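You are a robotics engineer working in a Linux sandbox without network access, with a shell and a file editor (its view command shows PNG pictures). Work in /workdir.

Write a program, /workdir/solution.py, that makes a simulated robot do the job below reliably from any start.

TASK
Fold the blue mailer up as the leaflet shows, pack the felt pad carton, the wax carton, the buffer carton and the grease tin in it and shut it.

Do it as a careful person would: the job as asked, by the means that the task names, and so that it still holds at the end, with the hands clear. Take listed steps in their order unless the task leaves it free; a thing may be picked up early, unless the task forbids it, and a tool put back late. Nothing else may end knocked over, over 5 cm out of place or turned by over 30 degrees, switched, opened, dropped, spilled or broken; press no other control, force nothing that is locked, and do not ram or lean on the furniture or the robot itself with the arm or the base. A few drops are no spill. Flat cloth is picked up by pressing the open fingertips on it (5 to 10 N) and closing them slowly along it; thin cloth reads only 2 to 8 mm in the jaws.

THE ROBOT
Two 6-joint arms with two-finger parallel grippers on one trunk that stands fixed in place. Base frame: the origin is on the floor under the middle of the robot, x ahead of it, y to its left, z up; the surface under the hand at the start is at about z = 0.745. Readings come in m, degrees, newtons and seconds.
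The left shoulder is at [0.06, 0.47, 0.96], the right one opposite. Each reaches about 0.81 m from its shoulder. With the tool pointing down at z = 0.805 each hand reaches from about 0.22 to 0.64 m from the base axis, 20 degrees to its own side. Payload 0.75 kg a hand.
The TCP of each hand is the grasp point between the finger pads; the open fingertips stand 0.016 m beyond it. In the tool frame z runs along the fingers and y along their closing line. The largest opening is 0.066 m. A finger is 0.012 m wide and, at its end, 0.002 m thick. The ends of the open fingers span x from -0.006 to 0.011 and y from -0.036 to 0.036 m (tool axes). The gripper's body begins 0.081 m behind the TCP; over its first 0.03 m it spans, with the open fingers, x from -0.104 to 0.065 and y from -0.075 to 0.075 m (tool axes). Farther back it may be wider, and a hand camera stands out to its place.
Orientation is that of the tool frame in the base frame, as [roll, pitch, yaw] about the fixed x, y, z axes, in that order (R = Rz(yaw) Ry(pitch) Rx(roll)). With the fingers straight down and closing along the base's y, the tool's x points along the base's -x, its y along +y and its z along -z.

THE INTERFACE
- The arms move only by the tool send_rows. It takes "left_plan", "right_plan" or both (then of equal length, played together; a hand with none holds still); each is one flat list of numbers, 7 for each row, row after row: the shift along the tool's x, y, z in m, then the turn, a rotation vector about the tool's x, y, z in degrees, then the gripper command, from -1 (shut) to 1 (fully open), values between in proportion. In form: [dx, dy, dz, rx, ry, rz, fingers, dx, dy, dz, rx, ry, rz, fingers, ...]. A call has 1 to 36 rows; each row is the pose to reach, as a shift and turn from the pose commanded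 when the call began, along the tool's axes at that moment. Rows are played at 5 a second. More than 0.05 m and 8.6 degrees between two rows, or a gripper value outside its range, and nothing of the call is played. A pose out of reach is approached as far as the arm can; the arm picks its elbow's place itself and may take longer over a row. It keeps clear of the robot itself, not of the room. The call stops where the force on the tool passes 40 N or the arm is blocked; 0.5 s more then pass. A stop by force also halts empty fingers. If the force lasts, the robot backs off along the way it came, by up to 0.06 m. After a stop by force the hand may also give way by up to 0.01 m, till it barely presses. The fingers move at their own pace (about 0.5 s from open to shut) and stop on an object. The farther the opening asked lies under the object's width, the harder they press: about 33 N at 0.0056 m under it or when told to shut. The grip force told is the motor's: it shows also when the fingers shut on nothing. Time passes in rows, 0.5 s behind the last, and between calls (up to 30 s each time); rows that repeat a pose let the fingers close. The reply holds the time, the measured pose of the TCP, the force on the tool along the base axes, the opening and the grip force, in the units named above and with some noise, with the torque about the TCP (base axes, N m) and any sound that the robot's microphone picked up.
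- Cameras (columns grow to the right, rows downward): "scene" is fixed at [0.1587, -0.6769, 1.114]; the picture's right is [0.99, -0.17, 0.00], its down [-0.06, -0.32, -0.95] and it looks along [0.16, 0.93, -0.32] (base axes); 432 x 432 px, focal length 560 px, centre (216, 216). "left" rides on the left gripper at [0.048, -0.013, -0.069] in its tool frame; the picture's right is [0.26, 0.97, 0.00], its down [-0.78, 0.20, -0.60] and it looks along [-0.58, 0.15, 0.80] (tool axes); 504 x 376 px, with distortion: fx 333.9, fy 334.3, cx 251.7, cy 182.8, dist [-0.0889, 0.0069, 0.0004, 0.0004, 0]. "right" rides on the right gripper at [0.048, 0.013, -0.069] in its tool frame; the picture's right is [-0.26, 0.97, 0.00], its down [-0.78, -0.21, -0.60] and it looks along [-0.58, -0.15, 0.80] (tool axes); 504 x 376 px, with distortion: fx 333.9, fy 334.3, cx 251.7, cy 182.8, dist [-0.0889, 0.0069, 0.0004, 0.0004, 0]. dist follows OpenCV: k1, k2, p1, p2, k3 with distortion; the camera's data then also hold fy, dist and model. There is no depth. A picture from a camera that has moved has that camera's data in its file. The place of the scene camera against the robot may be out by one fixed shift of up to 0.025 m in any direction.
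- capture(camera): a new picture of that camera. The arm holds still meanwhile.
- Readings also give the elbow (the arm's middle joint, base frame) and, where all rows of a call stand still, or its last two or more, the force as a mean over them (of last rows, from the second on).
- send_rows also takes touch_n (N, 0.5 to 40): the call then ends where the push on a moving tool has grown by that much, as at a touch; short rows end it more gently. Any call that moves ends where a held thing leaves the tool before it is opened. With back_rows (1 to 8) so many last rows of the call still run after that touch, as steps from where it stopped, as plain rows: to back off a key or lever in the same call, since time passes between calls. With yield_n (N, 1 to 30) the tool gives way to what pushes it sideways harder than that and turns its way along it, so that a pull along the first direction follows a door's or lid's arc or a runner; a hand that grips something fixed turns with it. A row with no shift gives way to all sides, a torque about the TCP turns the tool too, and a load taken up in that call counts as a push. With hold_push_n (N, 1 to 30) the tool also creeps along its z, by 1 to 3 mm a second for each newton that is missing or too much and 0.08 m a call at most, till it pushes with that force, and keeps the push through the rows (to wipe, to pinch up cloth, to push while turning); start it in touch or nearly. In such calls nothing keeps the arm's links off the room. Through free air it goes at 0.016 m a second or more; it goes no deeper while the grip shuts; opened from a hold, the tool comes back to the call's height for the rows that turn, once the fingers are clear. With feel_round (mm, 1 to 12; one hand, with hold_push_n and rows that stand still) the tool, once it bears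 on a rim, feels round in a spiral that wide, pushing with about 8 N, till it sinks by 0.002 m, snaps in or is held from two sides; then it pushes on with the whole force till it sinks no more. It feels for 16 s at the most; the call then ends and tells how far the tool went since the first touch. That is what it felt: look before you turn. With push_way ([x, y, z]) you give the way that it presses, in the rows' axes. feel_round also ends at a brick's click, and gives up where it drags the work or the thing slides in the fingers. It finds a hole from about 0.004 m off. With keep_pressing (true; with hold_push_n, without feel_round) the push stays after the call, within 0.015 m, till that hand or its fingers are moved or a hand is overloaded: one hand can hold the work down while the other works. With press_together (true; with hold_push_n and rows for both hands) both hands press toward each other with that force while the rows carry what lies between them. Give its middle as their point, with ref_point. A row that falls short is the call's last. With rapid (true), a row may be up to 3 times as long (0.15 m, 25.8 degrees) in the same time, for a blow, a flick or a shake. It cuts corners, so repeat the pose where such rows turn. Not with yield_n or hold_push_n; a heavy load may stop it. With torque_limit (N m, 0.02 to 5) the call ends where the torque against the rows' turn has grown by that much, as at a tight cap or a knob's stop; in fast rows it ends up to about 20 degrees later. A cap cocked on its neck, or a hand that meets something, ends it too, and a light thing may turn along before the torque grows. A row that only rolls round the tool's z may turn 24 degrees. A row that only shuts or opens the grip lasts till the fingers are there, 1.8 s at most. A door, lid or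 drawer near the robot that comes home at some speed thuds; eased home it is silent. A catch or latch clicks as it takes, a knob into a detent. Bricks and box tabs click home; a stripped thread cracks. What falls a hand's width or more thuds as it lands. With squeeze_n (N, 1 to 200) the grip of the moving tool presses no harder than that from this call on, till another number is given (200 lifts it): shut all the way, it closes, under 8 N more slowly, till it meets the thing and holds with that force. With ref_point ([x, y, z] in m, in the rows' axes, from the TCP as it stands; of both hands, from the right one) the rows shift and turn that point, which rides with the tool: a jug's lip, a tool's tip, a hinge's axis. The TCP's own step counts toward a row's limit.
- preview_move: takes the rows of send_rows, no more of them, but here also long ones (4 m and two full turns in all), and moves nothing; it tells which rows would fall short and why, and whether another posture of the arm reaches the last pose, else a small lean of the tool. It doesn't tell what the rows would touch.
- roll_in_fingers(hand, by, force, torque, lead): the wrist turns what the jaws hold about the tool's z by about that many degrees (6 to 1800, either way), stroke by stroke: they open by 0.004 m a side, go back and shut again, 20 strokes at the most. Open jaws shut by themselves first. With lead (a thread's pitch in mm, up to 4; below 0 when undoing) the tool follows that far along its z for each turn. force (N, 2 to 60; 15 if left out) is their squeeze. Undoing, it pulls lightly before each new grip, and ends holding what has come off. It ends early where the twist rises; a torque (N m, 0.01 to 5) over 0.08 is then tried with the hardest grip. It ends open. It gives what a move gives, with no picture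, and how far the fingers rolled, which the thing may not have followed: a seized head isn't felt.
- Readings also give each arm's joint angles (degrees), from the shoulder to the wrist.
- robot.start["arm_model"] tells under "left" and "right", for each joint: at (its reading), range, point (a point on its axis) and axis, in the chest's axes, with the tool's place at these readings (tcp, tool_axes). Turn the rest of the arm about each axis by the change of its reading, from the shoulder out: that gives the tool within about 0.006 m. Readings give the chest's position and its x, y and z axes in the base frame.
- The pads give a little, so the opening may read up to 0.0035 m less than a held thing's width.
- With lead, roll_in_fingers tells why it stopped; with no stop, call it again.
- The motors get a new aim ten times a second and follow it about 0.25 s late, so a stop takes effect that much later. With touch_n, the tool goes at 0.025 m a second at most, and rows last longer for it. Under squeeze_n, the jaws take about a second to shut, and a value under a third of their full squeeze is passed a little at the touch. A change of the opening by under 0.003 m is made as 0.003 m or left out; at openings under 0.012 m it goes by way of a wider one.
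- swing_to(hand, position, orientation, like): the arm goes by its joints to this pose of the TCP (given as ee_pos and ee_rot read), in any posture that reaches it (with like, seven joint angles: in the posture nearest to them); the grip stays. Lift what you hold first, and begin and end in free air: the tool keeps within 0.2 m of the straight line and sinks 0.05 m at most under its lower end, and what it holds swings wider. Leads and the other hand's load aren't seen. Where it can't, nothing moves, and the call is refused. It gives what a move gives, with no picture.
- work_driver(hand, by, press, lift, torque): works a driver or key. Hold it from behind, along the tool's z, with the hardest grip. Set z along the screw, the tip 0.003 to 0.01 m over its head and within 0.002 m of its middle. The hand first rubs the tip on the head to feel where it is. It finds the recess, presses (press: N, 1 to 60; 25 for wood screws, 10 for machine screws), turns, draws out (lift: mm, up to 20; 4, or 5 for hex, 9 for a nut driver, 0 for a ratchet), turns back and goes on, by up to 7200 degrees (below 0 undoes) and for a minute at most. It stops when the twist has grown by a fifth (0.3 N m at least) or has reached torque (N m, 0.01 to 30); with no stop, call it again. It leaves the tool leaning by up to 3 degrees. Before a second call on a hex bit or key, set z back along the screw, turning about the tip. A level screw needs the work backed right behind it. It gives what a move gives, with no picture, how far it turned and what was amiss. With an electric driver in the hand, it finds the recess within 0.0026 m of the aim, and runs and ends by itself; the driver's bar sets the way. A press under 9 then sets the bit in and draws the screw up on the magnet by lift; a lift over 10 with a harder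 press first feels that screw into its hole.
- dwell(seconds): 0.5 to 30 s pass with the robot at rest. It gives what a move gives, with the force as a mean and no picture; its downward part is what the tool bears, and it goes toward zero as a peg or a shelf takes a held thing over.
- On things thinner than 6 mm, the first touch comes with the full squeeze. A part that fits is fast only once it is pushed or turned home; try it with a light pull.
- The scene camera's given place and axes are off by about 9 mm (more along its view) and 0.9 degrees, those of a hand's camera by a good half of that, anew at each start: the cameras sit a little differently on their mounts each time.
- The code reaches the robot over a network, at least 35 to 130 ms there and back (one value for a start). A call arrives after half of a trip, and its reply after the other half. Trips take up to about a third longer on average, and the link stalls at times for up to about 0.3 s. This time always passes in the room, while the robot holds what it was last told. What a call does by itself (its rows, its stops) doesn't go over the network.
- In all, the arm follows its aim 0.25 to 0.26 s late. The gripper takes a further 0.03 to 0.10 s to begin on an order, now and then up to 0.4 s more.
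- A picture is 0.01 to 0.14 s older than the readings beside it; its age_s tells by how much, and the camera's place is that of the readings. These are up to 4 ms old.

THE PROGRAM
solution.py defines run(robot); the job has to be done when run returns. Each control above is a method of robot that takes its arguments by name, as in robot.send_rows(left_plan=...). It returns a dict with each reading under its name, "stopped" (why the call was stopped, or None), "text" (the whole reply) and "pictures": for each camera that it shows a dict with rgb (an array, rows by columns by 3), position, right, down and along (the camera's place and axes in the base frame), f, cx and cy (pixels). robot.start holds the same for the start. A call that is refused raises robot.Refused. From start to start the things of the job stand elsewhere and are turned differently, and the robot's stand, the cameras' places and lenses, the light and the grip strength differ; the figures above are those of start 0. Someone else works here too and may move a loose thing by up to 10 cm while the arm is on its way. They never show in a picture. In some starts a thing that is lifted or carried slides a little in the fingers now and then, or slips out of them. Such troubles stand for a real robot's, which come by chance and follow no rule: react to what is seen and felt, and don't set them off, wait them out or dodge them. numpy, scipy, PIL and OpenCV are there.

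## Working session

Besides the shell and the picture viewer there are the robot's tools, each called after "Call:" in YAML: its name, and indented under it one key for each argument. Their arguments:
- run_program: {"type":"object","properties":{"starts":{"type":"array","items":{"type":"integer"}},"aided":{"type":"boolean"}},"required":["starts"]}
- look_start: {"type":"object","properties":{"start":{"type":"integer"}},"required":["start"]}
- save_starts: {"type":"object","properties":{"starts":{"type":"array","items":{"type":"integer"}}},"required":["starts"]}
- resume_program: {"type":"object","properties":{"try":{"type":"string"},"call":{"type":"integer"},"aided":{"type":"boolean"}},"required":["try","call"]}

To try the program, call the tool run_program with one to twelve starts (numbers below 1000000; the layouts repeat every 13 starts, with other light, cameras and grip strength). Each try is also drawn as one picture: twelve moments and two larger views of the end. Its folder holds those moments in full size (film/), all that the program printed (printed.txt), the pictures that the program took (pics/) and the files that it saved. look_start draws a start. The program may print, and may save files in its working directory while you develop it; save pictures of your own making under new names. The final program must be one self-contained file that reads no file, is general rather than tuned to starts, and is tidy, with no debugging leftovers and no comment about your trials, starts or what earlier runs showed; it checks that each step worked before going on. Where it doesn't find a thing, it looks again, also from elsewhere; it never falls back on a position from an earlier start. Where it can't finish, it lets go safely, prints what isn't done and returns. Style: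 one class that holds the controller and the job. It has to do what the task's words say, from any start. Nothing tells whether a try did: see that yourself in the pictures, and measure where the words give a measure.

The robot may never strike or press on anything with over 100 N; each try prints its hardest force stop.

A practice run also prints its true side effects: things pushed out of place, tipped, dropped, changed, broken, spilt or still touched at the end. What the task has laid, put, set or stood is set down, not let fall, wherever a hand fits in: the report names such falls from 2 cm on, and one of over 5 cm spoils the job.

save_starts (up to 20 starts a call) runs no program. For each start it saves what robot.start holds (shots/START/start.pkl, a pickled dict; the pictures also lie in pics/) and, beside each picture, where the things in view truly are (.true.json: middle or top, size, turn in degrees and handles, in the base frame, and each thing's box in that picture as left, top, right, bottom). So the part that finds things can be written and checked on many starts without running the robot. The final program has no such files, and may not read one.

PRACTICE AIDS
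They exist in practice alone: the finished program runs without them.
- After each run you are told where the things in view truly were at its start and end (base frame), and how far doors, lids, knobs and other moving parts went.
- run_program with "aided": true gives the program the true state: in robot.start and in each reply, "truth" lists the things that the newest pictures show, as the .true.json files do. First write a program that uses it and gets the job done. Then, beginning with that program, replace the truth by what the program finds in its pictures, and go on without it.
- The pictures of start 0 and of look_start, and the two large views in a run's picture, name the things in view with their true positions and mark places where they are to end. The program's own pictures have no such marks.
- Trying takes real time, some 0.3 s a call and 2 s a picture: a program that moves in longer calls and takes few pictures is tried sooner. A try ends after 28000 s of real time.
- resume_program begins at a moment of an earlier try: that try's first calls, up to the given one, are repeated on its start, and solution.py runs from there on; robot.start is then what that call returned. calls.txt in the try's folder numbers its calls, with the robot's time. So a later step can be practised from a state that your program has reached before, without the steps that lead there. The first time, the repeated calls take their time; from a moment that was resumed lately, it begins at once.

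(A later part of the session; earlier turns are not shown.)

Call:
run_program:
  starts: [91,92,93,94,95,96,97,98,99,100,101,102]
  aided: false

```text
start 91: the program ran to its end; ended at 1632 s after 938 calls; force stops 1, the hardest at 40 N; side effects: none; picture: runs/135_start91/film.png
truly, at the start (base frame, m): blue mailer middle [0.284, 0.305, 0.746], turned -96.0 degrees; felt pad carton middle [0.331, -0.221, 0.763], turned 160.0 degrees; blue mailer inside top [0.288, 0.305, 0.748], turned -96.0 degrees; wax carton middle [0.354, -0.157, 0.763], turned 160.0 degrees; buffer carton middle [0.377, -0.095, 0.763], turned 160.0 degrees; grease tin middle [0.361, -0.015, 0.763], turned 160.0 degrees; spares board middle [0.364, -0.129, 0.749], turned 160.0 degrees; blue mailer right back ear middle [0.362, 0.168, 0.746], turned to 0.0 degrees (shut 90.0, open 0.0); blue mailer back wall middle [0.377, 0.295, 0.746], turned to -0.0 degrees (shut 90.0, open 0.0); blue mailer right outer wall middle [0.269, 0.17, 0.746], turned to 0.0 degrees (shut 90.0, open 0.0); blue mailer right wall top middle [0.265, 0.134, 0.746], turned to 0.0 degrees (shut 90.0, open 0.0); blue mailer right inner wall middle [0.261, 0.099, 0.746], turned to 0.0 degrees (shut 90.0, open 0.0); blue mailer right lid wing middle [0.457, 0.169, 0.746], turned to 0.0 degrees (shut 90.0, open 0.0); blue mailer lid middle [0.469, 0.285, 0.746], turned to -0.0 degrees (shut 90.0, open 0.0); blue mailer front wall middle [0.19, 0.316, 0.746], turned to 0.0 degrees (shut 90.0, open 0.0); blue mailer left back ear middle [0.39, 0.422, 0.746], turned to 0.0 degrees (shut 90.0, open 0.0)
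truly, at the end (base frame, m): blue mailer left wall top middle [0.439, 0.298, 0.812], turned to 80.7 degrees (shut 90.0, open 0.0); blue mailer left lid wing middle [0.436, 0.289, 0.785], turned to 93.0 degrees (shut 90.0, open 0.0); blue mailer left outer wall middle [0.44, 0.301, 0.779], turned to 89.6 degrees (shut 90.0, open 0.0); blue mailer left inner wall middle [0.438, 0.295, 0.781], turned to 98.5 degrees (shut 90.0, open 0.0); blue mailer right wall top middle [0.371, 0.11, 0.812], turned to 79.9 degrees (shut 90.0, open 0.0); blue mailer lid middle [0.405, 0.204, 0.809], turned to 91.1 degrees (shut 90.0, open 0.0); blue mailer right lid wing middle [0.375, 0.118, 0.785], turned to 93.1 degrees (shut 90.0, open 0.0); blue mailer right outer wall middle [0.37, 0.107, 0.779], turned to 89.7 degrees (shut 90.0, open 0.0); blue mailer right inner wall middle [0.372, 0.113, 0.781], turned to 100.2 degrees (shut 90.0, open 0.0); blue mailer front wall middle [0.347, 0.225, 0.779], turned to 89.3 degrees (shut 90.0, open 0.0); blue mailer tuck flap middle [0.35, 0.224, 0.778], turned to 88.5 degrees (shut 90.0, open 0.0); blue mailer back wall middle [0.462, 0.183, 0.779], turned to 91.1 degrees (shut 90.0, open 0.0); spares board middle [0.367, -0.119, 0.749], turned 156.0 degrees; mailer leaflet middle [0.704, 0.356, 0.878], turned -83.0 degrees
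truly, parts that move: blue mailer right back ear turns from 90 (shut) to 0 (open) degrees: 0 at the start, -8.6 to 146.2 on the way, 89.6 at the end; blue mailer back wall turns from 90 (shut) to 0 (open) degrees: -0 at the start, -0 to 146.6 on the way, 91.1 at the end; blue mailer right outer wall turns from 90 (shut) to 0 (open) degrees: 0 at the start, 0 to 90.4 on the way, 89.7 at the end; blue mailer right wall top turns from 90 (shut) to 0 (open) degrees: 0 at the start, 0 to 110.7 on the way, 79.9 at the end; blue mailer right inner wall turns from 90 (shut) to 0 (open) degrees: 0 at the start, -0.1 to 121.3 on the way, 100.2 at the end; blue mailer right lid wing turns from 90 (shut) to 0 (open) degrees: 0 at the start, -1.8 to 172 on the way, 93.1 at the end; blue mailer lid turns from 90 (shut) to 0 (open) degrees: -0 at the start, -3.1 to 91.4 on the way, 91.1 at the end; blue mailer front wall turns from 90 (shut) to 0 (open) degrees: 0 at the start, 0 to 147.7 on the way, 89.3 at the end
sliding: the left arm was stopped: stopped in row 4 (left hand): the force on the tool passed its limit at 40 N (the readings are from after the stop); the commanded pose is now the measured one
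The mailer is folded, packed and shut.

start 92: the program ran to its end; ended at 1585 s after 919 calls; force stops 1, the hardest at 40 N; side effects: none; picture: runs/135_start92/film.png
truly, at the start (base frame, m): blue mailer middle [0.404, 0.181, 0.746], turned -75.0 degrees; felt pad carton middle [0.688, -0.327, 0.763], turned -116.0 degrees; blue mailer inside top [0.408, 0.182, 0.748], turned -75.0 degrees; wax carton middle [0.627, -0.297, 0.763], turned -116.0 degrees; buffer carton middle [0.568, -0.268, 0.763], turned -116.0 degrees; grease tin middle [0.487, -0.275, 0.763], turned -116.0 degrees; blue mailer right front ear middle [0.348, 0.034, 0.746], turned to -0.0 degrees (shut 90.0, open 0.0); blue mailer front wall middle [0.314, 0.156, 0.746], turned to 0.0 degrees (shut 90.0, open 0.0); blue mailer right outer wall middle [0.44, 0.05, 0.746], turned to 0.0 degrees (shut 90.0, open 0.0); blue mailer right wall top middle [0.449, 0.015, 0.746], turned to 0.0 degrees (shut 90.0, open 0.0); blue mailer right inner wall middle [0.459, -0.019, 0.746], turned to 0.0 degrees (shut 90.0, open 0.0); blue mailer left front ear middle [0.281, 0.28, 0.746], turned to -0.0 degrees (shut 90.0, open 0.0); blue mailer right back ear middle [0.527, 0.083, 0.746], turned to 0.0 degrees (shut 90.0, open 0.0); blue mailer back wall middle [0.495, 0.206, 0.746], turned to -0.0 degrees (shut 90.0, open 0.0); spares board middle [0.6, -0.284, 0.749], turned -116.0 degrees; blue mailer left outer wall middle [0.368, 0.312, 0.746], turned to 0.0 degrees (shut 90.0, open 0.0)
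truly, at the end (base frame, m): blue mailer left wall top middle [0.44, 0.157, 0.812], turned to 80.9 degrees (shut 90.0, open 0.0); blue mailer left lid wing middle [0.436, 0.147, 0.785], turned to 95.4 degrees (shut 90.0, open 0.0); blue mailer left outer wall middle [0.441, 0.16, 0.779], turned to 89.6 degrees (shut 90.0, open 0.0); blue mailer left inner wall middle [0.438, 0.154, 0.781], turned to 98.4 degrees (shut 90.0, open 0.0); blue mailer right wall top middle [0.368, -0.03, 0.812], turned to 80.8 degrees (shut 90.0, open 0.0); blue mailer lid middle [0.404, 0.064, 0.809], turned to 90.9 degrees (shut 90.0, open 0.0); blue mailer right lid wing middle [0.371, -0.021, 0.785], turned to 92.6 degrees (shut 90.0, open 0.0); blue mailer front wall middle [0.346, 0.086, 0.779], turned to 89.2 degrees (shut 90.0, open 0.0); blue mailer tuck flap middle [0.349, 0.085, 0.778], turned to 88.7 degrees (shut 90.0, open 0.0); blue mailer right inner wall middle [0.369, -0.026, 0.781], turned to 98.5 degrees (shut 90.0, open 0.0); blue mailer right outer wall middle [0.366, -0.033, 0.779], turned to 89.6 degrees (shut 90.0, open 0.0); blue mailer back wall middle [0.46, 0.042, 0.779], turned to 91.2 degrees (shut 90.0, open 0.0); spares board middle [0.611, -0.28, 0.749], turned -117.0 degrees; mailer leaflet middle [0.853, 0.128, 0.878], turned -89.0 degrees
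truly, parts that move: blue mailer right front ear turns from 90 (shut) to 0 (open) degrees: -0 at the start, -9.3 to 169.8 on the way, 89.6 at the end; blue mailer front wall turns from 90 (shut) to 0 (open) degrees: 0 at the start, 0 to 148.2 on the way, 89.2 at the end; blue mailer right outer wall turns from 90 (shut) to 0 (open) degrees: 0 at the start, 0 to 90.4 on the way, 89.6 at the end; blue mailer right wall top turns from 90 (shut) to 0 (open) degrees: 0 at the start, 0 to 114.7 on the way, 80.8 at the end; blue mailer right inner wall turns from 90 (shut) to 0 (open) degrees: 0 at the start, -0.8 to 116 on the way, 98.5 at the end; blue mailer left front ear turns from 90 (shut) to 0 (open) degrees: -0 at the start, -34.1 to 165.9 on the way, 89.6 at the end; blue mailer right back ear turns from 90 (shut) to 0 (open) degrees: 0 at the start, -9.1 to 145.6 on the way, 89.6 at the end; blue mailer back wall turns from 90 (shut) to 0 (open) degrees: -0 at the start, -0 to 147.2 on the way, 91.2 at the end
blank laid out: the left arm was stopped: stopped in row 12 (left hand): the force on the tool passed its limit at 40 N (the readings are from after the stop) (hand on the other arm); the commanded pose is now the measured one
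The mailer is folded, packed and shut.

start 93: the program ran to its end; ended at 1490 s after 859 calls; force stops 1, the hardest at 40 N; side effects: none; picture: runs/135_start93/film.png
truly, at the start (base frame, m): blue mailer middle [0.316, 0.228, 0.746], turned -72.0 degrees; felt pad carton middle [0.39, -0.311, 0.763], turned -180.0 degrees; blue mailer inside top [0.32, 0.23, 0.748], turned -72.0 degrees; wax carton middle [0.39, -0.243, 0.763], turned -180.0 degrees; buffer carton middle [0.39, -0.177, 0.763], turned -180.0 degrees; grease tin middle [0.348, -0.107, 0.763], turned -180.0 degrees; spares board middle [0.39, -0.213, 0.749], turned -180.0 degrees; blue mailer right outer wall middle [0.359, 0.099, 0.746], turned to 0.0 degrees (shut 90.0, open 0.0); blue mailer right wall top middle [0.37, 0.065, 0.746], turned to 0.0 degrees (shut 90.0, open 0.0); blue mailer right front ear middle [0.268, 0.078, 0.746], turned to -0.0 degrees (shut 90.0, open 0.0); blue mailer right inner wall middle [0.381, 0.032, 0.746], turned to 0.0 degrees (shut 90.0, open 0.0); blue mailer right back ear middle [0.444, 0.137, 0.746], turned to 0.0 degrees (shut 90.0, open 0.0); blue mailer front wall middle [0.227, 0.199, 0.746], turned to 0.0 degrees (shut 90.0, open 0.0); blue mailer back wall middle [0.405, 0.258, 0.746], turned to -0.0 degrees (shut 90.0, open 0.0); blue mailer right lid wing middle [0.53, 0.177, 0.746], turned to 0.0 degrees (shut 90.0, open 0.0); blue mailer lid middle [0.493, 0.287, 0.746], turned to -0.0 degrees (shut 90.0, open 0.0)
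truly, at the end (base frame, m): blue mailer left wall top middle [0.443, 0.152, 0.812], turned to 81.4 degrees (shut 90.0, open 0.0); blue mailer right wall top middle [0.374, -0.035, 0.812], turned to 81.4 degrees (shut 90.0, open 0.0); blue mailer left lid wing middle [0.44, 0.143, 0.785], turned to 94.4 degrees (shut 90.0, open 0.0); blue mailer left outer wall middle [0.444, 0.156, 0.779], turned to 89.6 degrees (shut 90.0, open 0.0); blue mailer left inner wall middle [0.442, 0.149, 0.781], turned to 97.9 degrees (shut 90.0, open 0.0); blue mailer right lid wing middle [0.377, -0.027, 0.785], turned to 92.8 degrees (shut 90.0, open 0.0); blue mailer right inner wall middle [0.375, -0.032, 0.781], turned to 98.7 degrees (shut 90.0, open 0.0); blue mailer right outer wall middle [0.373, -0.039, 0.779], turned to 89.7 degrees (shut 90.0, open 0.0); blue mailer lid middle [0.409, 0.058, 0.809], turned to 91.0 degrees (shut 90.0, open 0.0); blue mailer front wall middle [0.35, 0.08, 0.779], turned to 89.2 degrees (shut 90.0, open 0.0); blue mailer tuck flap middle [0.353, 0.079, 0.778], turned to 88.6 degrees (shut 90.0, open 0.0); blue mailer back wall middle [0.466, 0.037, 0.779], turned to 91.2 degrees (shut 90.0, open 0.0); spares board middle [0.394, -0.24, 0.749], turned 180.0 degrees; mailer leaflet middle [0.804, 0.239, 0.878], turned -81.0 degrees
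truly, parts that move: blue mailer right outer wall turns from 90 (shut) to 0 (open) degrees: 0 at the start, 0 to 90.4 on the way, 89.7 at the end; blue mailer right wall top turns from 90 (shut) to 0 (open) degrees: 0 at the start, 0 to 105.2 on the way, 81.4 at the end; blue mailer right front ear turns from 90 (shut) to 0 (open) degrees: -0 at the start, -9.7 to 170.8 on the way, 89.6 at the end; blue mailer right inner wall turns from 90 (shut) to 0 (open) degrees: 0 at the start, -0.4 to 119.4 on the way, 98.7 at the end; blue mailer right back ear turns from 90 (shut) to 0 (open) degrees: 0 at the start, -9.6 to 149.2 on the way, 89.6 at the end; blue mailer front wall turns from 90 (shut) to 0 (open) degrees: 0 at the start, 0 to 148.4 on the way, 89.2 at the end; blue mailer back wall turns from 90 (shut) to 0 (open) degrees: -0 at the start, -0 to 147.5 on the way, 91.2 at the end; blue mailer right lid wing turns from 90 (shut) to 0 (open) degrees: 0 at the start, 0 to 172 on the way, 92.8 at the end
sliding: the left arm was stopped: stopped in row 5 (left hand): the force on the tool passed its limit at 40 N (the readings are from after the stop); the commanded pose is now the measured one
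The mailer is folded, packed and shut.

start 94: the program ran to its end; ended at 1586 s after 887 calls; force stops 0; side effects: none; picture: runs/135_start94/film.png
truly, at the start (base frame, m): blue mailer middle [0.377, 0.241, 0.746], turned -101.0 degrees; felt pad carton middle [0.452, -0.258, 0.763], turned -140.0 degrees; blue mailer inside top [0.381, 0.24, 0.748], turned -101.0 degrees; wax carton middle [0.408, -0.206, 0.763], turned -140.0 degrees; buffer carton middle [0.366, -0.156, 0.763], turned -140.0 degrees; grease tin middle [0.288, -0.129, 0.763], turned -140.0 degrees; blue mailer right outer wall middle [0.35, 0.107, 0.746], turned to 0.0 degrees (shut 90.0, open 0.0); blue mailer right wall top middle [0.343, 0.072, 0.746], turned to 0.0 degrees (shut 90.0, open 0.0); blue mailer right inner wall middle [0.336, 0.038, 0.746], turned to 0.0 degrees (shut 90.0, open 0.0); blue mailer right front ear middle [0.261, 0.134, 0.746], turned to -0.0 degrees (shut 90.0, open 0.0); blue mailer right back ear middle [0.442, 0.097, 0.746], turned to 0.0 degrees (shut 90.0, open 0.0); blue mailer front wall middle [0.285, 0.259, 0.746], turned to 0.0 degrees (shut 90.0, open 0.0); spares board middle [0.389, -0.183, 0.749], turned -140.0 degrees; blue mailer back wall middle [0.469, 0.222, 0.746], turned to -0.0 degrees (shut 90.0, open 0.0); blue mailer right lid wing middle [0.537, 0.09, 0.746], turned to 0.0 degrees (shut 90.0, open 0.0); blue mailer lid middle [0.559, 0.204, 0.746], turned to -0.0 degrees (shut 90.0, open 0.0)
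truly, at the end (base frame, m): blue mailer left wall top middle [0.436, 0.235, 0.812], turned to 80.9 degrees (shut 90.0, open 0.0); blue mailer left lid wing middle [0.434, 0.225, 0.785], turned to 94.6 degrees (shut 90.0, open 0.0); blue mailer left outer wall middle [0.437, 0.239, 0.779], turned to 89.6 degrees (shut 90.0, open 0.0); blue mailer left inner wall middle [0.435, 0.232, 0.781], turned to 98.4 degrees (shut 90.0, open 0.0); blue mailer right wall top middle [0.381, 0.043, 0.812], turned to 80.7 degrees (shut 90.0, open 0.0); blue mailer lid middle [0.409, 0.139, 0.809], turned to 91.2 degrees (shut 90.0, open 0.0); blue mailer right lid wing middle [0.384, 0.052, 0.785], turned to 93.4 degrees (shut 90.0, open 0.0); blue mailer right outer wall middle [0.38, 0.04, 0.779], turned to 89.6 degrees (shut 90.0, open 0.0); blue mailer right inner wall middle [0.382, 0.046, 0.781], turned to 98.6 degrees (shut 90.0, open 0.0); blue mailer front wall middle [0.349, 0.156, 0.779], turned to 89.3 degrees (shut 90.0, open 0.0); blue mailer tuck flap middle [0.352, 0.155, 0.778], turned to 88.4 degrees (shut 90.0, open 0.0); blue mailer back wall middle [0.467, 0.122, 0.779], turned to 91.0 degrees (shut 90.0, open 0.0); spares board middle [0.394, -0.172, 0.749], turned -138.0 degrees; mailer leaflet middle [0.803, 0.247, 0.878], turned -88.0 degrees
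truly, parts that move: blue mailer right outer wall turns from 90 (shut) to 0 (open) degrees: 0 at the start, 0 to 90.4 on the way, 89.6 at the end; blue mailer right wall top turns from 90 (shut) to 0 (open) degrees: 0 at the start, 0 to 109.9 on the way, 80.7 at the end; blue mailer right inner wall turns from 90 (shut) to 0 (open) degrees: 0 at the start, -1.1 to 117.2 on the way, 98.6 at the end; blue mailer right front ear turns from 90 (shut) to 0 (open) degrees: -0 at the start, -9.9 to 172 on the way, 89.6 at the end; blue mailer right back ear turns from 90 (shut) to 0 (open) degrees: 0 at the start, -9 to 145.3 on the way, 89.6 at the end; blue mailer front wall turns from 90 (shut) to 0 (open) degrees: 0 at the start, 0 to 148.4 on the way, 89.3 at the end; blue mailer back wall turns from 90 (shut) to 0 (open) degrees: -0 at the start, -0 to 147 on the way, 91 at the end; blue mailer right lid wing turns from 90 (shut) to 0 (open) degrees: 0 at the start, 0 to 172 on the way, 93.4 at the end
The mailer is folded, packed and shut.

start 95: the program ran to its end; ended at 1497 s after 831 calls; force stops 0; side effects: none; picture: runs/135_start95/film.png
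truly, at the start (base frame, m): blue mailer middle [0.386, 0.152, 0.746], turned -84.0 degrees; felt pad carton middle [0.424, -0.345, 0.763], turned -169.0 degrees; blue mailer inside top [0.39, 0.152, 0.748], turned -84.0 degrees; wax carton middle [0.41, -0.278, 0.763], turned -169.0 degrees; buffer carton middle [0.398, -0.213, 0.763], turned -169.0 degrees; grease tin middle [0.343, -0.153, 0.763], turned -169.0 degrees; blue mailer right outer wall middle [0.399, 0.016, 0.746], turned to 0.0 degrees (shut 90.0, open 0.0); blue mailer right front ear middle [0.306, 0.016, 0.746], turned to -0.0 degrees (shut 90.0, open 0.0); blue mailer right wall top middle [0.402, -0.019, 0.746], turned to 0.0 degrees (shut 90.0, open 0.0); blue mailer right inner wall middle [0.406, -0.054, 0.746], turned to 0.0 degrees (shut 90.0, open 0.0); blue mailer front wall middle [0.292, 0.143, 0.746], turned to 0.0 degrees (shut 90.0, open 0.0); blue mailer right back ear middle [0.49, 0.034, 0.746], turned to 0.0 degrees (shut 90.0, open 0.0); blue mailer back wall middle [0.479, 0.161, 0.746], turned to -0.0 degrees (shut 90.0, open 0.0); spares board middle [0.405, -0.249, 0.749], turned -169.0 degrees; blue mailer right lid wing middle [0.583, 0.054, 0.746], turned to 0.0 degrees (shut 90.0, open 0.0); blue mailer left front ear middle [0.281, 0.27, 0.746], turned to -0.0 degrees (shut 90.0, open 0.0)
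truly, at the end (base frame, m): blue mailer left wall top middle [0.449, 0.159, 0.812], turned to 81.3 degrees (shut 90.0, open 0.0); blue mailer right wall top middle [0.376, -0.028, 0.812], turned to 80.5 degrees (shut 90.0, open 0.0); blue mailer left lid wing middle [0.446, 0.15, 0.785], turned to 93.4 degrees (shut 90.0, open 0.0); blue mailer left outer wall middle [0.45, 0.162, 0.779], turned to 89.6 degrees (shut 90.0, open 0.0); blue mailer left inner wall middle [0.447, 0.156, 0.781], turned to 98.0 degrees (shut 90.0, open 0.0); blue mailer right lid wing middle [0.38, -0.019, 0.785], turned to 92.2 degrees (shut 90.0, open 0.0); blue mailer right inner wall middle [0.378, -0.024, 0.781], turned to 99.3 degrees (shut 90.0, open 0.0); blue mailer right outer wall middle [0.375, -0.031, 0.779], turned to 89.7 degrees (shut 90.0, open 0.0); blue mailer lid middle [0.413, 0.066, 0.809], turned to 91.0 degrees (shut 90.0, open 0.0); blue mailer front wall middle [0.355, 0.088, 0.779], turned to 89.2 degrees (shut 90.0, open 0.0); blue mailer tuck flap middle [0.357, 0.087, 0.778], turned to 88.6 degrees (shut 90.0, open 0.0); blue mailer back wall middle [0.469, 0.044, 0.779], turned to 91.2 degrees (shut 90.0, open 0.0); spares board middle [0.405, -0.249, 0.749], turned -169.0 degrees; mailer leaflet middle [0.858, 0.184, 0.878], turned -89.0 degrees
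truly, parts that move: blue mailer right outer wall turns from 90 (shut) to 0 (open) degrees: 0 at the start, 0 to 90.4 on the way, 89.7 at the end; blue mailer right front ear turns from 90 (shut) to 0 (open) degrees: -0 at the start, -9.9 to 170.4 on the way, 89.6 at the end; blue mailer right wall top turns from 90 (shut) to 0 (open) degrees: 0 at the start, 0 to 109.4 on the way, 80.5 at the end; blue mailer right inner wall turns from 90 (shut) to 0 (open) degrees: 0 at the start, -0.7 to 118.9 on the way, 99.3 at the end; blue mailer front wall turns from 90 (shut) to 0 (open) degrees: 0 at the start, 0 to 148.5 on the way, 89.2 at the end; blue mailer right back ear turns from 90 (shut) to 0 (open) degrees: 0 at the start, -9.2 to 143.6 on the way, 89.6 at the end; blue mailer back wall turns from 90 (shut) to 0 (open) degrees: -0 at the start, -0 to 147.3 on the way, 91.2 at the end; blue mailer right lid wing turns from 90 (shut) to 0 (open) degrees: 0 at the start, 0 to 172 on the way, 92.2 at the end
The mailer is folded, packed and shut.

start 96: the program ran to its end; ended at 1627 s after 898 calls; force stops 0; side effects: none; picture: runs/135_start96/film.png
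truly, at the start (base frame, m): blue mailer middle [0.372, 0.346, 0.746], turned -95.0 degrees; felt pad carton middle [0.607, -0.103, 0.763], turned -69.0 degrees; blue mailer inside top [0.376, 0.346, 0.748], turned -95.0 degrees; wax carton middle [0.543, -0.127, 0.763], turned -69.0 degrees; buffer carton middle [0.481, -0.151, 0.763], turned -69.0 degrees; grease tin middle [0.431, -0.215, 0.763], turned -69.0 degrees; spares board middle [0.515, -0.138, 0.749], turned -69.0 degrees; blue mailer right front ear middle [0.268, 0.227, 0.746], turned to -0.0 degrees (shut 90.0, open 0.0); blue mailer right wall top middle [0.357, 0.175, 0.746], turned to 0.0 degrees (shut 90.0, open 0.0); blue mailer right outer wall middle [0.36, 0.211, 0.746], turned to 0.0 degrees (shut 90.0, open 0.0); blue mailer right inner wall middle [0.354, 0.14, 0.746], turned to 0.0 degrees (shut 90.0, open 0.0); blue mailer right back ear middle [0.453, 0.211, 0.746], turned to 0.0 degrees (shut 90.0, open 0.0); blue mailer front wall middle [0.279, 0.354, 0.746], turned to 0.0 degrees (shut 90.0, open 0.0); blue mailer back wall middle [0.466, 0.338, 0.746], turned to -0.0 degrees (shut 90.0, open 0.0); blue mailer right lid wing middle [0.548, 0.214, 0.746], turned to 0.0 degrees (shut 90.0, open 0.0); blue mailer left front ear middle [0.291, 0.481, 0.746], turned to -0.0 degrees (shut 90.0, open 0.0)
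truly, at the end (base frame, m): blue mailer left wall top middle [0.458, 0.248, 0.812], turned to 80.6 degrees (shut 90.0, open 0.0); blue mailer left lid wing middle [0.455, 0.239, 0.785], turned to 93.0 degrees (shut 90.0, open 0.0); blue mailer left outer wall middle [0.459, 0.251, 0.779], turned to 89.7 degrees (shut 90.0, open 0.0); blue mailer left inner wall middle [0.456, 0.245, 0.781], turned to 98.7 degrees (shut 90.0, open 0.0); blue mailer right wall top middle [0.395, 0.058, 0.812], turned to 82.6 degrees (shut 90.0, open 0.0); blue mailer lid middle [0.427, 0.153, 0.809], turned to 91.2 degrees (shut 90.0, open 0.0); blue mailer right lid wing middle [0.399, 0.066, 0.785], turned to 92.8 degrees (shut 90.0, open 0.0); blue mailer front wall middle [0.368, 0.172, 0.779], turned to 89.3 degrees (shut 90.0, open 0.0); blue mailer tuck flap middle [0.37, 0.171, 0.778], turned to 88.4 degrees (shut 90.0, open 0.0); blue mailer right outer wall middle [0.394, 0.055, 0.779], turned to 89.7 degrees (shut 90.0, open 0.0); blue mailer right inner wall middle [0.396, 0.061, 0.78], turned to 97.7 degrees (shut 90.0, open 0.0); blue mailer back wall middle [0.484, 0.134, 0.779], turned to 91.0 degrees (shut 90.0, open 0.0); spares board middle [0.525, -0.134, 0.749], turned -72.0 degrees; mailer leaflet middle [0.806, 0.259, 0.878], turned -89.0 degrees
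truly, parts that move: blue mailer right front ear turns from 90 (shut) to 0 (open) degrees: -0 at the start, -9.7 to 168.7 on the way, 89.6 at the end; blue mailer right wall top turns from 90 (shut) to 0 (open) degrees: 0 at the start, 0 to 114.1 on the way, 82.6 at the end; blue mailer right outer wall turns from 90 (shut) to 0 (open) degrees: 0 at the start, 0 to 90.4 on the way, 89.7 at the end; blue mailer right inner wall turns from 90 (shut) to 0 (open) degrees: 0 at the start, -0.5 to 119.6 on the way, 97.7 at the end; blue mailer right back ear turns from 90 (shut) to 0 (open) degrees: 0 at the start, -9.4 to 144.9 on the way, 89.6 at the end; blue mailer front wall turns from 90 (shut) to 0 (open) degrees: 0 at the start, 0 to 148.4 on the way, 89.3 at the end; blue mailer back wall turns from 90 (shut) to 0 (open) degrees: -0 at the start, -0 to 147.4 on the way, 91 at the end; blue mailer right lid wing turns from 90 (shut) to 0 (open) degrees: 0 at the start, 0 to 172 on the way, 92.8 at the end
The mailer is folded, packed and shut.

start 97: the program ran to its end; ended at 1594 s after 924 calls; force stops 1, the hardest at 40 N; side effects: none; picture: runs/135_start97/film.png
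truly, at the start (base frame, m): blue mailer middle [0.36, 0.341, 0.746], turned -63.0 degrees; felt pad carton middle [0.549, -0.034, 0.763], turned -101.0 degrees; blue mailer inside top [0.364, 0.343, 0.748], turned -63.0 degrees; wax carton middle [0.483, -0.021, 0.763], turned -101.0 degrees; buffer carton middle [0.418, -0.008, 0.763], turned -101.0 degrees; grease tin middle [0.341, -0.036, 0.763], turned -101.0 degrees; blue mailer back wall middle [0.444, 0.384, 0.746], turned to -0.0 degrees (shut 90.0, open 0.0); blue mailer left back ear middle [0.386, 0.497, 0.746], turned to 0.0 degrees (shut 90.0, open 0.0); spares board middle [0.453, -0.015, 0.749], turned -101.0 degrees; blue mailer left outer wall middle [0.299, 0.463, 0.746], turned to 0.0 degrees (shut 90.0, open 0.0); blue mailer lid middle [0.527, 0.425, 0.746], turned to -0.0 degrees (shut 90.0, open 0.0); blue mailer left lid wing middle [0.476, 0.529, 0.746], turned to 0.0 degrees (shut 90.0, open 0.0); blue mailer left wall top middle [0.283, 0.495, 0.746], turned to 0.0 degrees (shut 90.0, open 0.0); blue mailer front wall middle [0.276, 0.3, 0.746], turned to 0.0 degrees (shut 90.0, open 0.0); blue mailer left inner wall middle [0.268, 0.527, 0.746], turned to 0.0 degrees (shut 90.0, open 0.0); blue mailer right back ear middle [0.5, 0.269, 0.746], turned to 0.0 degrees (shut 90.0, open 0.0)
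truly, at the end (base frame, m): blue mailer left wall top middle [0.443, 0.354, 0.812], turned to 80.4 degrees (shut 90.0, open 0.0); blue mailer left lid wing middle [0.441, 0.345, 0.785], turned to 92.9 degrees (shut 90.0, open 0.0); blue mailer left outer wall middle [0.444, 0.357, 0.779], turned to 89.7 degrees (shut 90.0, open 0.0); blue mailer left inner wall middle [0.442, 0.35, 0.781], turned to 98.9 degrees (shut 90.0, open 0.0); blue mailer right wall top middle [0.39, 0.161, 0.812], turned to 79.5 degrees (shut 90.0, open 0.0); blue mailer lid middle [0.417, 0.257, 0.809], turned to 91.1 degrees (shut 90.0, open 0.0); blue mailer right lid wing middle [0.393, 0.169, 0.785], turned to 92.9 degrees (shut 90.0, open 0.0); blue mailer right outer wall middle [0.39, 0.157, 0.779], turned to 89.7 degrees (shut 90.0, open 0.0); blue mailer right inner wall middle [0.391, 0.164, 0.781], turned to 100.4 degrees (shut 90.0, open 0.0); blue mailer front wall middle [0.357, 0.273, 0.779], turned to 89.3 degrees (shut 90.0, open 0.0); blue mailer tuck flap middle [0.36, 0.273, 0.778], turned to 88.5 degrees (shut 90.0, open 0.0); blue mailer back wall middle [0.475, 0.241, 0.779], turned to 91.1 degrees (shut 90.0, open 0.0); spares board middle [0.448, -0.008, 0.749], turned -98.0 degrees; mailer leaflet middle [0.807, 0.334, 0.878], turned -90.0 degrees
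truly, parts that move: blue mailer back wall turns from 90 (shut) to 0 (open) degrees: -0 at the start, -0 to 148 on the way, 91.1 at the end; blue mailer left back ear turns from 90 (shut) to 0 (open) degrees: 0 at the start, -31.3 to 158.3 on the way, 89.6 at the end; blue mailer left outer wall turns from 90 (shut) to 0 (open) degrees: 0 at the start, 0 to 90.4 on the way, 89.7 at the end; blue mailer lid turns from 90 (shut) to 0 (open) degrees: -0 at the start, -3.9 to 91.1 on the way, 91.1 at the end; blue mailer left lid wing turns from 90 (shut) to 0 (open) degrees: 0 at the start, 0 to 172 on the way, 92.9 at the end; blue mailer left wall top turns from 90 (shut) to 0 (open) degrees: 0 at the start, -0.5 to 107.4 on the way, 80.4 at the end; blue mailer front wall turns from 90 (shut) to 0 (open) degrees: 0 at the start, 0 to 148.3 on the way, 89.3 at the end; blue mailer left inner wall turns from 90 (shut) to 0 (open) degrees: 0 at the start, -1.5 to 109.6 on the way, 98.9 at the end
sliding: the left arm was stopped: stopped in row 6 (left hand): the force on the tool passed its limit at 40 N (the readings are from after the stop); the commanded pose is now the measured one
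The mailer is folded, packed and shut.

start 98: the program ran to its end; ended at 1555 s after 851 calls; force stops 0; side effects: none; picture: runs/135_start98/film.png
truly, at the start (base frame, m): blue mailer middle [0.34, 0.239, 0.746], turned -85.0 degrees; felt pad carton middle [0.499, -0.268, 0.763], turned -147.0 degrees; blue mailer inside top [0.344, 0.239, 0.748], turned -85.0 degrees; wax carton middle [0.462, -0.211, 0.763], turned -147.0 degrees; buffer carton middle [0.425, -0.156, 0.763], turned -147.0 degrees; grease tin middle [0.352, -0.12, 0.763], turned -147.0 degrees; blue mailer right outer wall middle [0.352, 0.104, 0.746], turned to 0.0 degrees (shut 90.0, open 0.0); blue mailer right wall top middle [0.355, 0.068, 0.746], turned to 0.0 degrees (shut 90.0, open 0.0); blue mailer right front ear middle [0.259, 0.104, 0.746], turned to -0.0 degrees (shut 90.0, open 0.0); blue mailer right inner wall middle [0.358, 0.033, 0.746], turned to 0.0 degrees (shut 90.0, open 0.0); blue mailer right back ear middle [0.444, 0.12, 0.746], turned to 0.0 degrees (shut 90.0, open 0.0); blue mailer front wall middle [0.247, 0.231, 0.746], turned to 0.0 degrees (shut 90.0, open 0.0); blue mailer back wall middle [0.434, 0.247, 0.746], turned to -0.0 degrees (shut 90.0, open 0.0); spares board middle [0.445, -0.186, 0.749], turned -147.0 degrees; blue mailer right lid wing middle [0.537, 0.14, 0.746], turned to 0.0 degrees (shut 90.0, open 0.0); blue mailer lid middle [0.526, 0.255, 0.746], turned to -0.0 degrees (shut 90.0, open 0.0)
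truly, at the end (base frame, m): blue mailer left wall top middle [0.449, 0.234, 0.812], turned to 82.0 degrees (shut 90.0, open 0.0); blue mailer left lid wing middle [0.446, 0.225, 0.785], turned to 93.5 degrees (shut 90.0, open 0.0); blue mailer left outer wall middle [0.451, 0.237, 0.779], turned to 89.6 degrees (shut 90.0, open 0.0); blue mailer left inner wall middle [0.448, 0.231, 0.78], turned to 97.3 degrees (shut 90.0, open 0.0); blue mailer right wall top middle [0.377, 0.048, 0.812], turned to 80.1 degrees (shut 90.0, open 0.0); blue mailer lid middle [0.413, 0.141, 0.809], turned to 91.1 degrees (shut 90.0, open 0.0); blue mailer right lid wing middle [0.381, 0.056, 0.785], turned to 93.0 degrees (shut 90.0, open 0.0); blue mailer right outer wall middle [0.376, 0.045, 0.779], turned to 89.7 degrees (shut 90.0, open 0.0); blue mailer right inner wall middle [0.378, 0.051, 0.781], turned to 99.2 degrees (shut 90.0, open 0.0); blue mailer back wall middle [0.47, 0.119, 0.779], turned to 91.1 degrees (shut 90.0, open 0.0); blue mailer front wall middle [0.355, 0.163, 0.779], turned to 89.3 degrees (shut 90.0, open 0.0); blue mailer tuck flap middle [0.358, 0.162, 0.778], turned to 88.5 degrees (shut 90.0, open 0.0); mailer leaflet middle [0.757, 0.308, 0.878], turned -82.0 degrees; spares board middle [0.453, -0.178, 0.749], turned -145.0 degrees
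truly, parts that move: blue mailer right outer wall turns from 90 (shut) to 0 (open) degrees: 0 at the start, 0 to 90.4 on the way, 89.7 at the end; blue mailer right wall top turns from 90 (shut) to 0 (open) degrees: 0 at the start, 0 to 91.5 on the way, 80.1 at the end; blue mailer right front ear turns from 90 (shut) to 0 (open) degrees: -0 at the start, -9.8 to 163.5 on the way, 89.6 at the end; blue mailer right inner wall turns from 90 (shut) to 0 (open) degrees: 0 at the start, -0.1 to 120.7 on the way, 99.2 at the end; blue mailer right back ear turns from 90 (shut) to 0 (open) degrees: 0 at the start, -10.2 to 148 on the way, 89.6 at the end; blue mailer front wall turns from 90 (shut) to 0 (open) degrees: 0 at the start, 0 to 148.3 on the way, 89.3 at the end; blue mailer back wall turns from 90 (shut) to 0 (open) degrees: -0 at the start, -0 to 148 on the way, 91.1 at the end; blue mailer right lid wing turns from 90 (shut) to 0 (open) degrees: 0 at the start, 0 to 172 on the way, 93 at the end
The mailer is folded, packed and shut.

start 99: the program ran to its end; ended at 1612 s after 861 calls; force stops 0; side effects: none; picture: runs/135_start99/film.png
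truly, at the start (base frame, m): blue mailer middle [0.322, 0.092, 0.746], turned -75.0 degrees; felt pad carton middle [0.477, -0.218, 0.763], turned -23.0 degrees; blue mailer inside top [0.326, 0.093, 0.748], turned -75.0 degrees; wax carton middle [0.45, -0.281, 0.763], turned -23.0 degrees; buffer carton middle [0.425, -0.341, 0.763], turned -23.0 degrees; grease tin middle [0.436, -0.422, 0.763], turned -23.0 degrees; blue mailer right outer wall middle [0.357, -0.04, 0.746], turned to 0.0 degrees (shut 90.0, open 0.0); blue mailer right back ear middle [0.444, -0.008, 0.746], turned to 0.0 degrees (shut 90.0, open 0.0); spares board middle [0.439, -0.308, 0.749], turned -23.0 degrees; blue mailer back wall middle [0.413, 0.116, 0.746], turned to -0.0 degrees (shut 90.0, open 0.0); blue mailer right wall top middle [0.366, -0.074, 0.746], turned to 0.0 degrees (shut 90.0, open 0.0); blue mailer right front ear middle [0.265, -0.055, 0.746], turned to -0.0 degrees (shut 90.0, open 0.0); blue mailer front wall middle [0.231, 0.068, 0.746], turned to 0.0 degrees (shut 90.0, open 0.0); blue mailer right inner wall middle [0.375, -0.108, 0.746], turned to 0.0 degrees (shut 90.0, open 0.0); blue mailer right lid wing middle [0.533, 0.027, 0.746], turned to 0.0 degrees (shut 90.0, open 0.0); blue mailer lid middle [0.502, 0.14, 0.746], turned to -0.0 degrees (shut 90.0, open 0.0)
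truly, at the end (base frame, m): blue mailer left wall top middle [0.45, 0.16, 0.812], turned to 80.4 degrees (shut 90.0, open 0.0); blue mailer right wall top middle [0.382, -0.028, 0.812], turned to 82.3 degrees (shut 90.0, open 0.0); blue mailer left lid wing middle [0.447, 0.151, 0.785], turned to 93.7 degrees (shut 90.0, open 0.0); blue mailer left outer wall middle [0.451, 0.164, 0.779], turned to 89.7 degrees (shut 90.0, open 0.0); blue mailer left inner wall middle [0.449, 0.157, 0.781], turned to 98.8 degrees (shut 90.0, open 0.0); blue mailer right lid wing middle [0.386, -0.019, 0.785], turned to 93.1 degrees (shut 90.0, open 0.0); blue mailer right inner wall middle [0.383, -0.025, 0.78], turned to 97.9 degrees (shut 90.0, open 0.0); blue mailer right outer wall middle [0.381, -0.031, 0.779], turned to 89.7 degrees (shut 90.0, open 0.0); blue mailer lid middle [0.417, 0.066, 0.809], turned to 91.0 degrees (shut 90.0, open 0.0); blue mailer front wall middle [0.358, 0.087, 0.779], turned to 89.2 degrees (shut 90.0, open 0.0); blue mailer tuck flap middle [0.361, 0.086, 0.778], turned to 88.6 degrees (shut 90.0, open 0.0); blue mailer back wall middle [0.474, 0.046, 0.779], turned to 91.2 degrees (shut 90.0, open 0.0); spares board middle [0.439, -0.308, 0.749], turned -23.0 degrees; mailer leaflet middle [0.807, 0.089, 0.878], turned -90.0 degrees
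truly, parts that move: blue mailer right outer wall turns from 90 (shut) to 0 (open) degrees: 0 at the start, 0 to 90.4 on the way, 89.7 at the end; blue mailer right back ear turns from 90 (shut) to 0 (open) degrees: 0 at the start, -9.7 to 146.2 on the way, 89.6 at the end; blue mailer back wall turns from 90 (shut) to 0 (open) degrees: -0 at the start, -0 to 147.5 on the way, 91.2 at the end; blue mailer right wall top turns from 90 (shut) to 0 (open) degrees: 0 at the start, 0 to 112.3 on the way, 82.3 at the end; blue mailer right front ear turns from 90 (shut) to 0 (open) degrees: -0 at the start, -9.8 to 168.1 on the way, 89.6 at the end; blue mailer front wall turns from 90 (shut) to 0 (open) degrees: 0 at the start, 0 to 148.4 on the way, 89.2 at the end; blue mailer right inner wall turns from 90 (shut) to 0 (open) degrees: 0 at the start, -0.6 to 117.3 on the way, 97.9 at the end; blue mailer right lid wing turns from 90 (shut) to 0 (open) degrees: 0 at the start, -1.5 to 172 on the way, 93.1 at the end
The mailer is folded, packed and shut.

start 100: the program ran to its end; ended at 1648 s after 945 calls; force stops 1, the hardest at 40 N; side effects: none; picture: runs/135_start100/film.png
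truly, at the start (base frame, m): blue mailer middle [0.261, 0.257, 0.746], turned -102.0 degrees; felt pad carton middle [0.467, -0.118, 0.763], turned -102.0 degrees; blue mailer inside top [0.265, 0.256, 0.748], turned -102.0 degrees; wax carton middle [0.4, -0.104, 0.763], turned -102.0 degrees; buffer carton middle [0.336, -0.09, 0.763], turned -102.0 degrees; grease tin middle [0.259, -0.117, 0.763], turned -102.0 degrees; spares board middle [0.371, -0.098, 0.749], turned -102.0 degrees; blue mailer back wall middle [0.353, 0.237, 0.746], turned to -0.0 degrees (shut 90.0, open 0.0); blue mailer lid middle [0.444, 0.218, 0.746], turned to -0.0 degrees (shut 90.0, open 0.0); blue mailer left lid wing middle [0.468, 0.332, 0.746], turned to 0.0 degrees (shut 90.0, open 0.0); blue mailer left back ear middle [0.378, 0.362, 0.746], turned to 0.0 degrees (shut 90.0, open 0.0); blue mailer right inner wall middle [0.219, 0.054, 0.746], turned to 0.0 degrees (shut 90.0, open 0.0); blue mailer right back ear middle [0.326, 0.113, 0.746], turned to 0.0 degrees (shut 90.0, open 0.0); blue mailer right lid wing middle [0.421, 0.104, 0.746], turned to 0.0 degrees (shut 90.0, open 0.0); blue mailer tuck flap middle [0.531, 0.2, 0.746], turned to -0.0 degrees (shut 90.0, open 0.0); blue mailer right wall top middle [0.226, 0.089, 0.746], turned to 0.0 degrees (shut 90.0, open 0.0)
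truly, at the end (base frame, m): blue mailer left wall top middle [0.444, 0.265, 0.812], turned to 82.1 degrees (shut 90.0, open 0.0); blue mailer left lid wing middle [0.442, 0.256, 0.785], turned to 93.2 degrees (shut 90.0, open 0.0); blue mailer left outer wall middle [0.445, 0.268, 0.779], turned to 89.6 degrees (shut 90.0, open 0.0); blue mailer left inner wall middle [0.443, 0.262, 0.78], turned to 97.2 degrees (shut 90.0, open 0.0); blue mailer right wall top middle [0.377, 0.077, 0.812], turned to 81.0 degrees (shut 90.0, open 0.0); blue mailer lid middle [0.411, 0.171, 0.809], turned to 91.1 degrees (shut 90.0, open 0.0); blue mailer right lid wing middle [0.381, 0.085, 0.785], turned to 93.2 degrees (shut 90.0, open 0.0); blue mailer right outer wall middle [0.376, 0.073, 0.779], turned to 89.7 degrees (shut 90.0, open 0.0); blue mailer right inner wall middle [0.378, 0.08, 0.781], turned to 99.3 degrees (shut 90.0, open 0.0); blue mailer front wall middle [0.352, 0.192, 0.779], turned to 89.3 degrees (shut 90.0, open 0.0); blue mailer tuck flap middle [0.355, 0.191, 0.778], turned to 88.5 degrees (shut 90.0, open 0.0); spares board middle [0.371, -0.098, 0.749], turned -93.0 degrees; blue mailer back wall middle [0.468, 0.15, 0.779], turned to 91.1 degrees (shut 90.0, open 0.0); mailer leaflet middle [0.757, 0.338, 0.878], turned -88.0 degrees
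truly, parts that move: blue mailer back wall turns from 90 (shut) to 0 (open) degrees: -0 at the start, -0 to 147.4 on the way, 91.1 at the end; blue mailer lid turns from 90 (shut) to 0 (open) degrees: -0 at the start, -3 to 91.5 on the way, 91.1 at the end; blue mailer left lid wing turns from 90 (shut) to 0 (open) degrees: 0 at the start, 0 to 172 on the way, 93.2 at the end; blue mailer left back ear turns from 90 (shut) to 0 (open) degrees: 0 at the start, -31 to 158.9 on the way, 89.6 at the end; blue mailer right inner wall turns from 90 (shut) to 0 (open) degrees: 0 at the start, -0.9 to 122.1 on the way, 99.3 at the end; blue mailer right back ear turns from 90 (shut) to 0 (open) degrees: 0 at the start, -9.6 to 147.8 on the way, 89.6 at the end; blue mailer right lid wing turns from 90 (shut) to 0 (open) degrees: 0 at the start, 0 to 172 on the way, 93.2 at the end; blue mailer tuck flap turns from 90 (shut) to 0 (open) degrees: -0 at the start, -0 to 141.6 on the way, 88.5 at the end
sliding: the left arm was stopped: stopped in row 5 (left hand): the force on the tool passed its limit at 40 N (the readings are from after the stop); the commanded pose is now the measured one
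The mailer is folded, packed and shut.

start 101: the program ran to its end; ended at 1416 s after 810 calls; force stops 0; side effects: none; picture: runs/135_start101/film.png
truly, at the start (base frame, m): blue mailer middle [0.286, 0.108, 0.746], turned -69.0 degrees; felt pad carton middle [0.571, -0.287, 0.763], turned -109.0 degrees; blue mailer inside top [0.29, 0.109, 0.748], turned -69.0 degrees; wax carton middle [0.507, -0.266, 0.763], turned -109.0 degrees; buffer carton middle [0.444, -0.245, 0.763], turned -109.0 degrees; grease tin middle [0.365, -0.262, 0.763], turned -109.0 degrees; blue mailer back wall middle [0.374, 0.142, 0.746], turned to -0.0 degrees (shut 90.0, open 0.0); blue mailer right back ear middle [0.418, 0.022, 0.746], turned to 0.0 degrees (shut 90.0, open 0.0); blue mailer right outer wall middle [0.335, -0.019, 0.746], turned to 0.0 degrees (shut 90.0, open 0.0); blue mailer right wall top middle [0.348, -0.053, 0.746], turned to 0.0 degrees (shut 90.0, open 0.0); blue mailer front wall middle [0.199, 0.074, 0.746], turned to 0.0 degrees (shut 90.0, open 0.0); blue mailer right front ear middle [0.245, -0.044, 0.746], turned to -0.0 degrees (shut 90.0, open 0.0); blue mailer lid middle [0.46, 0.175, 0.746], turned to -0.0 degrees (shut 90.0, open 0.0); blue mailer right inner wall middle [0.36, -0.085, 0.746], turned to 0.0 degrees (shut 90.0, open 0.0); blue mailer right lid wing middle [0.503, 0.067, 0.746], turned to 0.0 degrees (shut 90.0, open 0.0); blue mailer left back ear middle [0.327, 0.26, 0.746], turned to 0.0 degrees (shut 90.0, open 0.0)
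truly, at the end (base frame, m): blue mailer middle [0.278, 0.01, 0.746], turned -80.0 degrees; felt pad carton middle [0.573, -0.286, 0.763], turned -108.0 degrees; wax carton middle [0.507, -0.266, 0.763], turned -109.0 degrees; buffer carton middle [0.444, -0.245, 0.763], turned -109.0 degrees; grease tin middle [0.365, -0.262, 0.763], turned -109.0 degrees; blue mailer tuck flap middle [0.306, 0.015, 0.956], turned to -11.5 degrees (shut 90.0, open 0.0); blue mailer left lid wing middle [0.303, 0.132, 0.87], turned to -1.2 degrees (shut 90.0, open 0.0); blue mailer lid middle [0.322, 0.017, 0.869], turned to 13.7 degrees (shut 90.0, open 0.0); blue mailer left wall top middle [0.261, 0.108, 0.812], turned to 80.0 degrees (shut 90.0, open 0.0); blue mailer right lid wing middle [0.341, -0.097, 0.87], turned to 0.8 degrees (shut 90.0, open 0.0); blue mailer left outer wall middle [0.26, 0.112, 0.779], turned to 89.7 degrees (shut 90.0, open 0.0); blue mailer back wall middle [0.338, 0.02, 0.779], turned to 91.0 degrees (shut 90.0, open 0.0); blue mailer front wall middle [0.217, -0.001, 0.779], turned to 90.2 degrees (shut 90.0, open 0.0); spares board middle [0.479, -0.256, 0.749], turned -109.0 degrees; blue mailer right wall top middle [0.295, -0.089, 0.812], turned to 81.8 degrees (shut 90.0, open 0.0); blue mailer right inner wall middle [0.294, -0.085, 0.78], turned to 97.5 degrees (shut 90.0, open 0.0)
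truly, parts that move: blue mailer back wall turns from 90 (shut) to 0 (open) degrees: -0 at the start, -0 to 147.7 on the way, 91 at the end; blue mailer right back ear turns from 90 (shut) to 0 (open) degrees: 0 at the start, -9.8 to 145.8 on the way, 89.6 at the end; blue mailer right outer wall turns from 90 (shut) to 0 (open) degrees: 0 at the start, 0 to 90.4 on the way, 89.6 at the end; blue mailer right wall top turns from 90 (shut) to 0 (open) degrees: 0 at the start, 0 to 110.3 on the way, 81.8 at the end; blue mailer front wall turns from 90 (shut) to 0 (open) degrees: 0 at the start, 0 to 148.3 on the way, 90.2 at the end; blue mailer right front ear turns from 90 (shut) to 0 (open) degrees: -0 at the start, -9.5 to 169.6 on the way, 89.6 at the end; blue mailer lid turns from 90 (shut) to 0 (open) degrees: -0 at the start, -0.2 to 30.5 on the way, 13.7 at the end; blue mailer right inner wall turns from 90 (shut) to 0 (open) degrees: 0 at the start, -0.5 to 121.1 on the way, 97.5 at the end
right side locked: the right arm was stopped: out of reach
felt pad carton carried: the mailer has been moved
felt pad carton packed: the left arm was stopped: out of reach
felt pad carton packed: the mailer is not made out
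felt pad carton packed: the mailer is not made out
felt pad carton packed: the mailer is not made out
the right hand could not draw back: the right arm cannot follow its way
Not done (the outcome cannot be seen): felt pad carton packed, wax carton packed, buffer carton packed, grease tin packed, flap folded, right wing folded, left wing folded, lid shut, board back in its place, lid still shut.

start 102: the program ran to its end; ended at 1579 s after 889 calls; force stops 0; side effects: none; picture: runs/135_start102/film.png
truly, at the start (base frame, m): blue mailer middle [0.374, 0.177, 0.746], turned -72.0 degrees; felt pad carton middle [0.335, -0.14, 0.763], turned 88.0 degrees; blue mailer inside top [0.378, 0.178, 0.748], turned -72.0 degrees; wax carton middle [0.403, -0.142, 0.763], turned 88.0 degrees; buffer carton middle [0.469, -0.145, 0.763], turned 88.0 degrees; grease tin middle [0.54, -0.105, 0.763], turned 88.0 degrees; blue mailer back wall middle [0.464, 0.206, 0.746], turned to -0.0 degrees (shut 90.0, open 0.0); blue mailer front wall middle [0.285, 0.148, 0.746], turned to 0.0 degrees (shut 90.0, open 0.0); blue mailer left outer wall middle [0.332, 0.306, 0.746], turned to 0.0 degrees (shut 90.0, open 0.0); blue mailer left back ear middle [0.423, 0.327, 0.746], turned to 0.0 degrees (shut 90.0, open 0.0); blue mailer left front ear middle [0.246, 0.269, 0.746], turned to -0.0 degrees (shut 90.0, open 0.0); blue mailer left wall top middle [0.321, 0.34, 0.746], turned to 0.0 degrees (shut 90.0, open 0.0); blue mailer right outer wall middle [0.417, 0.048, 0.746], turned to 0.0 degrees (shut 90.0, open 0.0); blue mailer right back ear middle [0.502, 0.085, 0.746], turned to 0.0 degrees (shut 90.0, open 0.0); blue mailer right front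 ear middle [0.326, 0.027, 0.746], turned to -0.0 degrees (shut 90.0, open 0.0); blue mailer left inner wall middle [0.31, 0.374, 0.746], turned to 0.0 degrees (shut 90.0, open 0.0)
truly, at the end (base frame, m): blue mailer left wall top middle [0.44, 0.187, 0.812], turned to 81.5 degrees (shut 90.0, open 0.0); blue mailer left lid wing middle [0.437, 0.178, 0.785], turned to 93.0 degrees (shut 90.0, open 0.0); blue mailer left outer wall middle [0.441, 0.19, 0.779], turned to 89.6 degrees (shut 90.0, open 0.0); blue mailer left inner wall middle [0.438, 0.183, 0.781], turned to 97.8 degrees (shut 90.0, open 0.0); blue mailer right wall top middle [0.368, 0.0, 0.812], turned to 81.5 degrees (shut 90.0, open 0.0); blue mailer lid middle [0.404, 0.093, 0.809], turned to 91.2 degrees (shut 90.0, open 0.0); blue mailer right lid wing middle [0.371, 0.008, 0.785], turned to 92.7 degrees (shut 90.0, open 0.0); blue mailer right outer wall middle [0.366, -0.003, 0.779], turned to 89.7 degrees (shut 90.0, open 0.0); blue mailer right inner wall middle [0.369, 0.003, 0.78], turned to 98.7 degrees (shut 90.0, open 0.0); blue mailer front wall middle [0.346, 0.115, 0.779], turned to 89.3 degrees (shut 90.0, open 0.0); blue mailer tuck flap middle [0.349, 0.114, 0.778], turned to 88.5 degrees (shut 90.0, open 0.0); blue mailer back wall middle [0.461, 0.071, 0.779], turned to 91.1 degrees (shut 90.0, open 0.0); spares board middle [0.439, -0.139, 0.749], turned 84.0 degrees; mailer leaflet middle [0.854, 0.205, 0.878], turned -94.0 degrees
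truly, parts that move: blue mailer back wall turns from 90 (shut) to 0 (open) degrees: -0 at the start, -0 to 147.4 on the way, 91.1 at the end; blue mailer front wall turns from 90 (shut) to 0 (open) degrees: 0 at the start, 0 to 148.3 on the way, 89.3 at the end; blue mailer left outer wall turns from 90 (shut) to 0 (open) degrees: 0 at the start, 0 to 90.4 on the way, 89.6 at the end; blue mailer left back ear turns from 90 (shut) to 0 (open) degrees: 0 at the start, -31.7 to 160.4 on the way, 89.6 at the end; blue mailer left front ear turns from 90 (shut) to 0 (open) degrees: -0 at the start, -33.9 to 161.5 on the way, 89.5 at the end; blue mailer left wall top turns from 90 (shut) to 0 (open) degrees: 0 at the start, 0 to 115.5 on the way, 81.5 at the end; blue mailer right outer wall turns from 90 (shut) to 0 (open) degrees: 0 at the start, 0 to 90.4 on the way, 89.7 at the end; blue mailer right back ear turns from 90 (shut) to 0 (open) degrees: 0 at the start, -9.5 to 143.9 on the way, 89.7 at the end
The mailer is folded, packed and shut.
```

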